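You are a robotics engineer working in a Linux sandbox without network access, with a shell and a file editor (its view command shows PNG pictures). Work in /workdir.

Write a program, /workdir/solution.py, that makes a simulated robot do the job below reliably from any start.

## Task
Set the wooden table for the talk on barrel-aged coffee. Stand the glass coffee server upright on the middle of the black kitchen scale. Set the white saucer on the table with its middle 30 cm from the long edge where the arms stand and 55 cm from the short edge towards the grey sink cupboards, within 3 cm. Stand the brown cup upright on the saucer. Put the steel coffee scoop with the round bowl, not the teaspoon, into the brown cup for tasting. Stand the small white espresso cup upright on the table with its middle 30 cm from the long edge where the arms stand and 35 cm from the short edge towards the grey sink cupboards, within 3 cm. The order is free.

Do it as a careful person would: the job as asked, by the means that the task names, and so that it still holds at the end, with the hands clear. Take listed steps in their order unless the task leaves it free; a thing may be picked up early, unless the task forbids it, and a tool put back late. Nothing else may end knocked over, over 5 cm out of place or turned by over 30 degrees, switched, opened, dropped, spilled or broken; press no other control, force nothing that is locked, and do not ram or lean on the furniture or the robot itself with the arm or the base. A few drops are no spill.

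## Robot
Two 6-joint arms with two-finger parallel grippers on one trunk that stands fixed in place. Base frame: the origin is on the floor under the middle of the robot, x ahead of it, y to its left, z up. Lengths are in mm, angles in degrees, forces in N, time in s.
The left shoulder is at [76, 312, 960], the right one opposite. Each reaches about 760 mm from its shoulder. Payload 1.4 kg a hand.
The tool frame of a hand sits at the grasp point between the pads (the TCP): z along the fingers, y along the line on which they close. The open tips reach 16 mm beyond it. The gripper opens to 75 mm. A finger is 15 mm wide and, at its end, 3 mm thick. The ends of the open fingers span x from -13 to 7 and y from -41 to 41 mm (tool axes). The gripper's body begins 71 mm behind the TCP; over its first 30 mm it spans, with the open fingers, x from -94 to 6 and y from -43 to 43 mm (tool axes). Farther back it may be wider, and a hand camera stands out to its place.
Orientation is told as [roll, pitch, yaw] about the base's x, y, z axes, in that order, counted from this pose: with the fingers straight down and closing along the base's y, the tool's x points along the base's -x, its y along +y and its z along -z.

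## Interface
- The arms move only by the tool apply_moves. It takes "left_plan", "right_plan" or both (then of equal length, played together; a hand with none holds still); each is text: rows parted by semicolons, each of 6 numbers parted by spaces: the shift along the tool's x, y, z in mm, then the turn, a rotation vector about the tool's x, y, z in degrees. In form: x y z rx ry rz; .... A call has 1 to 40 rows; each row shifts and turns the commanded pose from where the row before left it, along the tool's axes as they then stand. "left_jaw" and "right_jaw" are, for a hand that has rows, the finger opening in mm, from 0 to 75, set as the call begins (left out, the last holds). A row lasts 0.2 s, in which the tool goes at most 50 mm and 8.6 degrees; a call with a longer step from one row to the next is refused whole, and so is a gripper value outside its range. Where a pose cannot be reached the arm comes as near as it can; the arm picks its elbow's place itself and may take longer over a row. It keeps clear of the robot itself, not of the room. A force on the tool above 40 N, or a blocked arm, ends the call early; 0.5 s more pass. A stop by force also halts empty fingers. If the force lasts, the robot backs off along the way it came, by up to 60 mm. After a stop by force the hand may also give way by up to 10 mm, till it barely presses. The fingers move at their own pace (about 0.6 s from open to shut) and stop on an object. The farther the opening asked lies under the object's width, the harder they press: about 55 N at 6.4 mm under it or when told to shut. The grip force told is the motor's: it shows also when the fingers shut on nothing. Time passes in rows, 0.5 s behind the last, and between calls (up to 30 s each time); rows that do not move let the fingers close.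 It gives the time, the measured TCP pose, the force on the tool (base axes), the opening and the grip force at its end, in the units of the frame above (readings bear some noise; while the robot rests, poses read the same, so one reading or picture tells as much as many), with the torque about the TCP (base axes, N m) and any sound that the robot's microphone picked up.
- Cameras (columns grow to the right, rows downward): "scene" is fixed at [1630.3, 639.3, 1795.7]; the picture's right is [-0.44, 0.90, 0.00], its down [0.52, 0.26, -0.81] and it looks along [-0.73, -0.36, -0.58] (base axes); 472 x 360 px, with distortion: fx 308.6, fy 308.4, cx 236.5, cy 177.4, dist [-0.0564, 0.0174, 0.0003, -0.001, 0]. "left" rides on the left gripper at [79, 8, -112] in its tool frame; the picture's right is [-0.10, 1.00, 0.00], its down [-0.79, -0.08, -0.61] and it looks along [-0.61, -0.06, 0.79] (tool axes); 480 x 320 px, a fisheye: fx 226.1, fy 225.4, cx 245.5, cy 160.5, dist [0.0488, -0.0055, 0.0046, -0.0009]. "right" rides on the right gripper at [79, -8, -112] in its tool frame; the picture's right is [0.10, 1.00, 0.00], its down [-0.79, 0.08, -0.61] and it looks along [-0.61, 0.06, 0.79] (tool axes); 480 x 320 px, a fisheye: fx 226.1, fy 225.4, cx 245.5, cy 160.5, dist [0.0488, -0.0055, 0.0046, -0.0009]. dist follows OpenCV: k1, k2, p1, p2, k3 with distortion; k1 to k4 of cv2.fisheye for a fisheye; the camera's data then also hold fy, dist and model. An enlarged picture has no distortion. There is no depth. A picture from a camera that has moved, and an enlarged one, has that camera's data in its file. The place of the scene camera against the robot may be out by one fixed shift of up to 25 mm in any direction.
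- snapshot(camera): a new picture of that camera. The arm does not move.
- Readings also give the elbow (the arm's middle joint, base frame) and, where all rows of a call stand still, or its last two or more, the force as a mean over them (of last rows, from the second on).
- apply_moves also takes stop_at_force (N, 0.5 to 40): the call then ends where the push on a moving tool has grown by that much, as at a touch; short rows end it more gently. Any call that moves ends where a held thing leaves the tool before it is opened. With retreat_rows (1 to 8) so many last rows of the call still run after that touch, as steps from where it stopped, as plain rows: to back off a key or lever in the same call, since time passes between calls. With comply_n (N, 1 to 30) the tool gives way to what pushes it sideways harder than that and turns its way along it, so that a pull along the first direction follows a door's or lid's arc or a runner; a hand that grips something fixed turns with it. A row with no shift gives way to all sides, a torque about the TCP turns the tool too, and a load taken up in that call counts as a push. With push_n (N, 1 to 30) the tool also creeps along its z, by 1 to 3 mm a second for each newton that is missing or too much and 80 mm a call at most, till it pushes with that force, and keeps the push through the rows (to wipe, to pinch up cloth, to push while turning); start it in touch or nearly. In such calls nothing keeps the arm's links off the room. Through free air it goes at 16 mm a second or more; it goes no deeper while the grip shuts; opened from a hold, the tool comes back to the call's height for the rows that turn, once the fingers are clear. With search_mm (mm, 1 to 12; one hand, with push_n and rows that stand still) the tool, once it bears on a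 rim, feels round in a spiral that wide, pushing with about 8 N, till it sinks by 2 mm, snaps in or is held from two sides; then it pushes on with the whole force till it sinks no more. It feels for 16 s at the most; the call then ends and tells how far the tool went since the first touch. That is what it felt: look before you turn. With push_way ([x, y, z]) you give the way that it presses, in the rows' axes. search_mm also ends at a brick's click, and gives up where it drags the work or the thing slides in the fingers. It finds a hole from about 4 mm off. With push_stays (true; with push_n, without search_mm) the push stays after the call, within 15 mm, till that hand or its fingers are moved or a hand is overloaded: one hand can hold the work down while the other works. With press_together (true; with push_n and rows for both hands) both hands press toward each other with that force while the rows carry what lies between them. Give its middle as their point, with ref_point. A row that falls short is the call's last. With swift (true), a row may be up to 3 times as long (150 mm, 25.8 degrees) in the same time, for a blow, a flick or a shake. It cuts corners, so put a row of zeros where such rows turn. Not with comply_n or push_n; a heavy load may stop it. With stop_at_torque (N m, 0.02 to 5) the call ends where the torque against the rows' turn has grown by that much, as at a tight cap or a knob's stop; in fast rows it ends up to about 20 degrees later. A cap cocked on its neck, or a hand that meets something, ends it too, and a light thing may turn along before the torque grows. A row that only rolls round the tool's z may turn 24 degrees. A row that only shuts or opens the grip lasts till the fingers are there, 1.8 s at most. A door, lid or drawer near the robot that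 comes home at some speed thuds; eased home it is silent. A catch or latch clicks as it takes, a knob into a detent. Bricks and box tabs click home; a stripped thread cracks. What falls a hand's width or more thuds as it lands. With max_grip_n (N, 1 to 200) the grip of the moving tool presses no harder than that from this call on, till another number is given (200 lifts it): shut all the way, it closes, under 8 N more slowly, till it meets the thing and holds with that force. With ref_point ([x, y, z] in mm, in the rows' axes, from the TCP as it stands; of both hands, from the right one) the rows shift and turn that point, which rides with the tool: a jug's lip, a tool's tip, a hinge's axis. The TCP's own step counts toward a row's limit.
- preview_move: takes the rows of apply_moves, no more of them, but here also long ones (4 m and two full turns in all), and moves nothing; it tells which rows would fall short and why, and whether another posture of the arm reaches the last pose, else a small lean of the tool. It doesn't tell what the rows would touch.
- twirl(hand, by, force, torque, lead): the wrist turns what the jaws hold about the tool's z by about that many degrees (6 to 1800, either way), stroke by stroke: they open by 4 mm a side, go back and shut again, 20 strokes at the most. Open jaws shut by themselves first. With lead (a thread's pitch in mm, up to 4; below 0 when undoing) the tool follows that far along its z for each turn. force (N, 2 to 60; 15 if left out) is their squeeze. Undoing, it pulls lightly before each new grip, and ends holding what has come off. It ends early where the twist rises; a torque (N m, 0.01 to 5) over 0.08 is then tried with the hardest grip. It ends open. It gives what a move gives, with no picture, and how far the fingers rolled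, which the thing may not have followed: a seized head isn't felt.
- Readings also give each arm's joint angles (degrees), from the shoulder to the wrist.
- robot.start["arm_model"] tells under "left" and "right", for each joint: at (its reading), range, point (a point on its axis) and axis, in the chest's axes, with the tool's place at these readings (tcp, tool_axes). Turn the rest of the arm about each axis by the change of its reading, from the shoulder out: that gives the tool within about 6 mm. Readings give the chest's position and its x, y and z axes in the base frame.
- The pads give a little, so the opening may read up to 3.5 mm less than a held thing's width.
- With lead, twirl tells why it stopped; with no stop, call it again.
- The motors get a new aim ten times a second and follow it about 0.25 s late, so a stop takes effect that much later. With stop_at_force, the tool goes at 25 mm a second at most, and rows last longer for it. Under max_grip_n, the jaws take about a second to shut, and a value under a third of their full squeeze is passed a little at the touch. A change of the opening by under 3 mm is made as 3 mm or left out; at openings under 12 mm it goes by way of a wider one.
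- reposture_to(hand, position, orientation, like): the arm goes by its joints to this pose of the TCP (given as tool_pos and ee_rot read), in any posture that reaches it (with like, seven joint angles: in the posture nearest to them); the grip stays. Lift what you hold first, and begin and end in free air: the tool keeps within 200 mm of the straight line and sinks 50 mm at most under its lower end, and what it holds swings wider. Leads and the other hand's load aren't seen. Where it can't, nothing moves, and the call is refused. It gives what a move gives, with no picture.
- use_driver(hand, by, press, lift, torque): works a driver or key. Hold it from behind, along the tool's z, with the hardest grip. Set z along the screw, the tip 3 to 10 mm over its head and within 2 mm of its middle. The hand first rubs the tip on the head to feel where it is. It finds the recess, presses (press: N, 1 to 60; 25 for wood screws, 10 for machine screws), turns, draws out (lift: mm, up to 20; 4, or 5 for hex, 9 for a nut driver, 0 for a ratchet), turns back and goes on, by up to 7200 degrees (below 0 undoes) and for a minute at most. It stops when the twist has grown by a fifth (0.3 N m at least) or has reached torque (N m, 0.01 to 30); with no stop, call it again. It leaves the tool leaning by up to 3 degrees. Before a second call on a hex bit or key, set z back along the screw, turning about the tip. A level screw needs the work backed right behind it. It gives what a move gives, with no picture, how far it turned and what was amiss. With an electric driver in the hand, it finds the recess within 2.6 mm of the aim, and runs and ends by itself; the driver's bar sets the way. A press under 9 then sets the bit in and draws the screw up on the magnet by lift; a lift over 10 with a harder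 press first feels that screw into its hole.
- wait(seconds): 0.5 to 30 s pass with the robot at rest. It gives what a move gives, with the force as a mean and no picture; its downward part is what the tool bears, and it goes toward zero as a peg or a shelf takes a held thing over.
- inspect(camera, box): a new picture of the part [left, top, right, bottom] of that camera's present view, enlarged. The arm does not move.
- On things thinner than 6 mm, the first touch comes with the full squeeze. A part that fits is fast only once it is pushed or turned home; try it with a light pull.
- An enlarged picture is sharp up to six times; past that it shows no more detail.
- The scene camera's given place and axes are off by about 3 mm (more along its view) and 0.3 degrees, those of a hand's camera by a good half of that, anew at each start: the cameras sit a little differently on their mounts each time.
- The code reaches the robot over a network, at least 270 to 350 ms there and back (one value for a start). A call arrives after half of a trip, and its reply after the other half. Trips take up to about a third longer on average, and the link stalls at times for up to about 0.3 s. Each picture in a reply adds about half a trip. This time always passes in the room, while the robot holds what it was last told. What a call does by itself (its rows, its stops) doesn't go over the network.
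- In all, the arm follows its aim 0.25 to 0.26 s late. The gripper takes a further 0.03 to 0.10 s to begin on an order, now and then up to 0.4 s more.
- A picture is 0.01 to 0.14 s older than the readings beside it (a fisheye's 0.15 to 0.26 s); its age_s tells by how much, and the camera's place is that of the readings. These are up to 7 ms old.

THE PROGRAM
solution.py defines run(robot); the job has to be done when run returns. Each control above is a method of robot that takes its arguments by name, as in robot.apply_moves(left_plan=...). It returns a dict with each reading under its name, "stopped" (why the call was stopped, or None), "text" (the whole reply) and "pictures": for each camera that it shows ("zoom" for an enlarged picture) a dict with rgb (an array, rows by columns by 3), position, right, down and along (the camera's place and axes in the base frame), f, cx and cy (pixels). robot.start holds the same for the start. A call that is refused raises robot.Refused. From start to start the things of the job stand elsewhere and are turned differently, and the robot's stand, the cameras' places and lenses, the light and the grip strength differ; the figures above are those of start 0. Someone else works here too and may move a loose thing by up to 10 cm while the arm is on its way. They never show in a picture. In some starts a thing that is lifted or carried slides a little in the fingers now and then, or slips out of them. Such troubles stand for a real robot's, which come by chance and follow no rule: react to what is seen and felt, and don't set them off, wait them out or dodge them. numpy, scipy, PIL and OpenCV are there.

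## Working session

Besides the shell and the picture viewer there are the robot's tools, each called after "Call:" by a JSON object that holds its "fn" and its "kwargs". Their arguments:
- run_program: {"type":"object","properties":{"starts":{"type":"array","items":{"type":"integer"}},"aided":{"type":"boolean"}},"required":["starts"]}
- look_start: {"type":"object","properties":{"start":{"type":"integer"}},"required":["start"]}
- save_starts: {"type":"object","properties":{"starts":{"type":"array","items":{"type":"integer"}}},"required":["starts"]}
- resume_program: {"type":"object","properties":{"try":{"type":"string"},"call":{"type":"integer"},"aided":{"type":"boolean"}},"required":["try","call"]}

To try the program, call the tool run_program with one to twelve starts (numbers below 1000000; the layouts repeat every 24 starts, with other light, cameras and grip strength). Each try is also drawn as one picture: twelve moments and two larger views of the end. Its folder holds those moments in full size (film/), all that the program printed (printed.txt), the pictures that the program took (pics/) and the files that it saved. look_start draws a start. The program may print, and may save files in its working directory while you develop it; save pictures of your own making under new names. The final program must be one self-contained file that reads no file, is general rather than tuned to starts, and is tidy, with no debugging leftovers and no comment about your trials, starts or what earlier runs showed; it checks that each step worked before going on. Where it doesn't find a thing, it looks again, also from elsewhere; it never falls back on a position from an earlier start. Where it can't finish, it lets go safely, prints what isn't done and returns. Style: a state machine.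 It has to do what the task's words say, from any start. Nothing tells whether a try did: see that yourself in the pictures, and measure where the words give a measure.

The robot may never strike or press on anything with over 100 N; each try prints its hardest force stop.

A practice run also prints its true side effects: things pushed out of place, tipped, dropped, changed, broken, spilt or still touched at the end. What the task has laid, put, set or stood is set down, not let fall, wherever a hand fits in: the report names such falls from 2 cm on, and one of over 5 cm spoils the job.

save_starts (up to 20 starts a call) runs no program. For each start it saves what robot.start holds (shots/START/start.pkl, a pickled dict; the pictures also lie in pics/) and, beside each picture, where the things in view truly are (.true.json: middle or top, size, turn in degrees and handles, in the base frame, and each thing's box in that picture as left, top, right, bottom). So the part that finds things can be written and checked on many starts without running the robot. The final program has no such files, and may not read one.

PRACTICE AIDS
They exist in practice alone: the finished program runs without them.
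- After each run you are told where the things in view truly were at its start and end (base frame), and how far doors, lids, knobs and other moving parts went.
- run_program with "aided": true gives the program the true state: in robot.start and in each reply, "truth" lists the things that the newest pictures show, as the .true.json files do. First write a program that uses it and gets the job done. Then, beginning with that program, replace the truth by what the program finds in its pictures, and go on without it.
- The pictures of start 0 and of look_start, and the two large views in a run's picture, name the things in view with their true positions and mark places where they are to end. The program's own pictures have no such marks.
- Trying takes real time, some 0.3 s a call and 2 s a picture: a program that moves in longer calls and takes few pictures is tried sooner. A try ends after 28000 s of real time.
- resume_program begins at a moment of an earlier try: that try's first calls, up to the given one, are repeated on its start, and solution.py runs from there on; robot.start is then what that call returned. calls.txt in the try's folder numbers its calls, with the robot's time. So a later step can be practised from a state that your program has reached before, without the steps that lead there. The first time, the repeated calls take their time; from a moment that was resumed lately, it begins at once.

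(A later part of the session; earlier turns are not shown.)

```bash
cd /workdir && grep -rh "stopped in\|stopped:" runs/00[3-6]*/printed.txt | cut -c1-420 | sort | uniq | head -8; cat dev/x_lib.py | head -70; sed -n 1,30p runs/006_start14/printed.txt | cut -c1-600
```

```text
right t 16.7 cmd [ 500. -450.  890.] err [-0.4  3.7 27. ] [-0.3 -0.3 -0.3] qerr [ 0.3 -1.6 -3.6  4.9  0.2  0.1] F [1.0, -1.0, 0.5] M [0.02, 0.09, 0.0] gap 19.6 0.1 stopped in row 12 (right hand): the force on the tool changed by as much as was asked; the commanded pose now lies on the row's line, as far along as the tool got []
{'stopped': "stopped in row 12 (right hand): the force on the tool changed by as much as was asked; the commanded pose now lies on the row's line, as far along as the tool got", 'clock': 16.7, 'chest position': [0.1, -0.1, 960.1], 'chest axes': [[1.0, 0.0, 0.0], [0.0, 1.0, 0.0], [0.0, 0.0, 1.0]], 'stopped in row 12 (right hand)': "the force on the tool changed by as much as was asked; the commanded pose now lies on t
import numpy as np, pickle, cv2
from scipy.spatial.transform import Rotation as Ro
np.set_printoptions(precision=1,suppress=True,linewidth=170)
DOWN=np.diag([-1.,1,-1])
R00=np.array([[0,0,1.],[0,1,0],[-1,0,0]])
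def rot(ax,deg): return Ro.from_euler(ax,deg,degrees=True).as_matrix()
def pose(R,p):
    T=np.eye(4);T[:3,:3]=R;T[:3,3]=p;return T
def read(r,h): return pose(rot('xyz',r[h+'_ee_rot'])@DOWN,r[h+'_tool_pos'])
BASE={'left':np.array([60,300,960.]),'right':np.array([60,-300,960.])}
def fk(h,a):
    R1=rot('z',a[0]);p=BASE[h]+R1@[20,0,0]
    p=p+R1@rot('y',a[1])@[0,0,264]
    p=p+R1@rot('y',a[1]+a[2])@[245,0,60]
    R4=R1@rot('y',a[1]+a[2]+a[3]);p=p+R4@[74,0,0]
    R=R4@rot('z',a[4])@rot('x',a[5])@R00
    return pose(R,p+R@[44,0,166.3])
def ik(h,T):
    R=T[:3,:3];W=T[:3,3]-R@[44,0,166.3]-BASE[h]
    a1=np.degrees(np.arctan2(W[1],W[0]));M=rot('z',-a1)@R@R00.T
    ph,a5,a6=Ro.from_matrix(M).as_euler('YZX',degrees=True)
    u=np.hypot(W[0],W[1])-20-74*np.cos(np.radians(ph));w=W[2]+74*np.sin(np.radians(ph))
    L1,L2=264,np.hypot(245,60);d=np.hypot(u,w)
    if d>L1+L2-1: return None
    a2=np.degrees(np.arctan2(u,w)-np.arccos((L1**2+d*d-L2**2)/(2*L1*d)))
    e=np.array([u,w])-264*np.array([np.sin(np.radians(a2)),np.cos(np.radians(a2))])
    f=-np.degrees(np.arctan2(e[1],e[0]))+np.degrees(np.arctan2(60,245))
    return np.array([a1,a2,f-a2,ph-f,a5,a6])
def canon(r,h):
    q=r[h+'_joint angles'];s=-1 if h=='left' else 1
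    return np.array([s*q[0],q[1],q[3]-90,q[4],-s*(q[5]-90),s*q[6]])
def tool(az,tilt,roll=0): return rot('z',az)@rot('y',-tilt)@DOWN@rot('z',roll)
def delta(A,B):
    D=np.linalg.inv(A)@B
    return np.r_[D[:3,3],Ro.from_matrix(D[:3,:3]).as_rotvec(degrees=True)]
LOG=[]
class Arm:
    def __init__(s,robot,h):
        s.r=robot;s.h=h;s.cmd=read(robot.start,h);s.last=robot.start
    def send(s,Ts,jaw=None,**kw):
        rows=[];A=s.cmd
        for B in Ts:
            rows.append(' '.join('%.2f'%v for v in delta(A,B)));A=B
        for i in range(0,len(rows),40):
            k=dict(kw);k[s.h+'_plan']=';'.join(rows[i:i+40])
            if jaw is not None:k[s.h+'_jaw']=jaw
            r=s.r.apply_moves(**k)
        s.cmd=A;s.last=r;T=read(r,s.h)
        print(s.h,'t',r['clock'],'cmd',A[:3,3],'err',T[:3,3]-A[:3,3],delta(A,T)[3:],'qerr',canon(r,s.h)-ik(s.h,A),'F',r[s.h+'_wrist_force'],'M',r[s.h+'_wrist_torque'],'gap',r[s.h+'_finger_gap'],r[s.h+'_grip_force'],r['stopped'],list(r['pictures']))
        LOG.append(r)
        return r
    def line(s,T,step=40,ang=7,hold=0,**kw):
        d=delta(s.cmd,T);n=max(1,int(np.ceil(max(np.linalg.norm(d[:3])/step,np.linalg.norm(d[3:])/ang))))
        Ts=[s.cmd@pose(Ro.from_rotvec(d[3:]*k/n,degrees=True).as_matrix(),d[:3]*k/n) for k in range(1,n+1)]
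        return s.send(Ts+[T]*hold,**kw)
    def joint(s,T,**kw):
        a,b=ik(s.h,s.cmd),ik(s.h,T)
        for n in range(1,200):
            Ts=[fk(s.h,a+(b-a)*k/n) for k in range(n+1)]
            ds=np.array([delta(A,B) for A,B in zip(Ts,Ts[1:])])
            if np.linalg.norm(ds[:,:3],axis=1).max()<42 and np.linalg.norm(ds[:,3:],axis=1).max()<7.5:break
        return s.send(Ts[1:],**kw)
def things(r): return {t['name']:t for t in r['truth']}
right t 1.5 cmd [ 305.6 -298.5 1020. ] err [ 1.8  0.2 -2.1] [-0.   0.4  0. ] qerr [ 0.   0.7 -0.2 -0.1  0.   0. ] F [-3.5, 0.1, -3.0] M [0.03, -0.06, -0.01] gap 75.0 0.0 None []
right t 3.7 cmd [ 500. -450.  960.] err [-2.1  6.   0.9] [-0.3  0.4 -0.6] qerr [ 0.6 -0.5  0.6  0.4  0.1 -0. ] F [-7.6, 2.9, -2.5] M [0.01, 0.03, 0.02] gap 75.0 0.2 None []
{'stopped': None, 'text': 'every row is in reach', 'every row is in reach': '', 'truth': [{'name': 'coffee server', 'centre': [493.0, 76.0, 960.0], 'size': [147.0, 124.0, 119.0], 'yaw': -147.0, 'tilt': 0, 'foot_top_z': [900.0, 1019.0], 'handles': [[549.0, 111.0, 970.0]]}, {'name': 'kitchen scale pan', 'top': [738.0, 259.0, 918.0], 'size': [146.0, 140.0], 'yaw': -90.0}, {'name': 'saucer', 'centre': [783.0, -17.0, 910.0], 'size': [150.0, 148.0, 20.0], 'yaw': 96.0, 'tilt': 0, 'foot_top_z': [900.0, 920.0]}, {'name': 'tasting table', 'top': [900.0, -75.0, 900.0], 'size': [1165.0, 960.0], 'yaw': -90
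{'stopped': None, 'text': 'right hand would fall short: row 2 (row 2: joint 4 at its end (1 is at the shoulder); short by 354.0 mm and 0.0 degrees; no clear posture reaches the last pose from here)', 'right hand would fall short': 'row 2 (row 2: joint 4 at its end (1 is at the shoulder); short by 354.0 mm and 0.0 degrees; no clear posture reaches the last pose from here)', 'truth': [{'name': 'coffee server', 'centre': [493.0, 76.0, 960.0], 'size': [147.0, 124.0, 119.0], 'yaw': -147.0, 'tilt': 0, 'foot_top_z': [900.0, 1019.0], 'handles': [[549.0, 111.0, 970.0]]}, {'name': 'kitchen scale pan', '
right t 5.9 cmd [ 500. -450.  930.] err [1.6 4.9 2.5] [-0.3 -0.3 -0.4] qerr [ 0.6 -0.4  0.1 -0.1  0.1  0.1] F [2.9, -1.1, 1.9] M [-0.02, 0.03, 0.05] gap 19.6 0.1 None []
right t 7.0 cmd [ 500. -450.  920.] err [1.6 4.  4. ] [-0.3 -0.5 -0.4] qerr [ 0.5 -0.5 -0.   0.1  0.1  0.1] F [2.2, -0.3, 2.0] M [-0.01, 0.06, 0.02] gap 19.6 0.0 None []
right t 8.0 cmd [ 500. -450.  915.] err [1.9 2.5 5.6] [-0.3 -0.7 -0.2] qerr [ 0.3 -0.6 -0.2  0.1  0.1  0.1] F [1.8, -0.3, 1.5] M [0.0, 0.08, -0.01] gap 19.6 0.1 None []
right t 9.1 cmd [ 500. -450.  910.] err [2.  2.7 6. ] [-0.3 -0.7 -0.2] qerr [ 0.3 -0.5 -0.4  0.3  0.1  0.1] F [3.8, -0.5, 3.0] M [0.04, 0.08, 0.02] gap 19.6 0.0 None []
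right t 10.1 cmd [ 500. -450.  905.] err [1.8 2.4 9.2] [-0.3 -0.7 -0.2] qerr [ 0.3 -0.6 -1.   0.9  0.1  0.1] F [4.6, -0.7, 5.6] M [0.03, 0.03, 0.02] gap 19.6 0.1 None []
right t 11.2 cmd [ 500. -450.  900.] err [ 1.8  2.4 13.9] [-0.3 -0.9 -0.2] qerr [ 0.3 -1.1 -1.3  1.5  0.1  0.1] F [5.7, -1.0, 8.1] M [0.01, 0.09, -0.01] gap 19.6 0.1 None []
right t 12.2 cmd [ 500. -450.  895.] err [ 1.7  2.4 18.7] [-0.3 -1.2 -0.2] qerr [ 0.3 -1.5 -1.7  2.   0.2  0.1] F [4.8, -0.4, 9.7] M [-0.01, 0.0, 0.02] gap 19.6 0.1 None []
right t 13.4 cmd [ 500. -450.  950.] err [-0.8  3.2 -0.3] [-0.3 -0.2 -0.2] qerr [ 0.3 -0.7  1.2 -0.7  0.2  0.1] F [-1.7, 1.1, -2.1] M [-0.04, -0.06, -0.01] gap 19.6 0.0 None []
right t 16.7 cmd [ 500. -450.  890.] err [-0.4  3.7 27. ] [-0.3 -0.3 -0.3] qerr [ 0.3 -1.6 -3.6  4.9  0.2  0.1] F [1.0, -1.0, 0.5] M [0.02, 0.09, 0.0] gap 19.6 0.1 stopped in row 12 (right hand): the force on the tool changed by as much as was asked; the commanded pose now lies on the row's line, as far along as the tool got []
clock: 16.7
left_tool_pos: [305.7, 299.9, 885.1]
left_ee_rot: [0.4, -0.1, -0.5]
left_wrist_force: [-0.1, -0.3, 0.6]
left_wrist_torque: [0.03, -0.04, 0.0]
left_finger_gap: 75.0
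left_grip_force: 0.0
left_joint angles: [0.3, 7.8, 0.0, 118.3, 53.8, 90.4, -0.2]
left_elbow: [116.1, 300.0, 1222.0]
right_to
{'stopped': "stopped in row 12 (right hand): the force on the tool changed by as much as was asked; the commanded pose now lies on the row's line, as far along as the tool got", 'clock': 16.7, 'chest position': [0.1, -0.1, 960.1], 'chest axes': [[1.0, 0.0, 0.0], [0.0, 1.0, 0.0], [0.0, 0.0, 1.0]], 'stopped in row 12 (right hand)': "the force on the tool changed by as much as was asked; the commanded pose now lies on the row's line, as far along as the tool got", 'truth': [{'name': 'coffee server', 'centre': [493.0, 76.0, 960.0], 'size': [147.0, 124.0, 119.0], 'yaw': -147.0, 'tilt': 0, 'foot_top
right t 18.0 cmd [ 499.6 -446.3  917. ] err [-0.1 -1.  -0.8] [0.  0.1 0.1] qerr [-0.2  0.2 -0.2  0.1  0.   0. ] F [-7.4, 3.4, -1.7] M [-0.02, -0.04, -0.02] gap 19.6 0.1 None []
right t 19.2 cmd [ 500. -450.  980.] err [-1.6  0.2  2.1] [ 0.1  0.  -0. ] qerr [-0.  -0.2 -0.   0.3 -0.1 -0. ] F [-9.4, 3.9, -3.6] M [-0.03, -0.09, 0.03] gap 19.6 0.1 None []
right t 20.2 cmd [ 500. -450.  960.] err [ 2.3 -0.8  7.2] [ 0.1 -0.4  0. ] qerr [-0.   0.4 -2.1  1.4 -0.1 -0. ] F [4.1, -0.2, 2.9] M [0.01, 0.07, 0.0] gap 19.6 0.1 None []
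Traceback (most recent call last):
```

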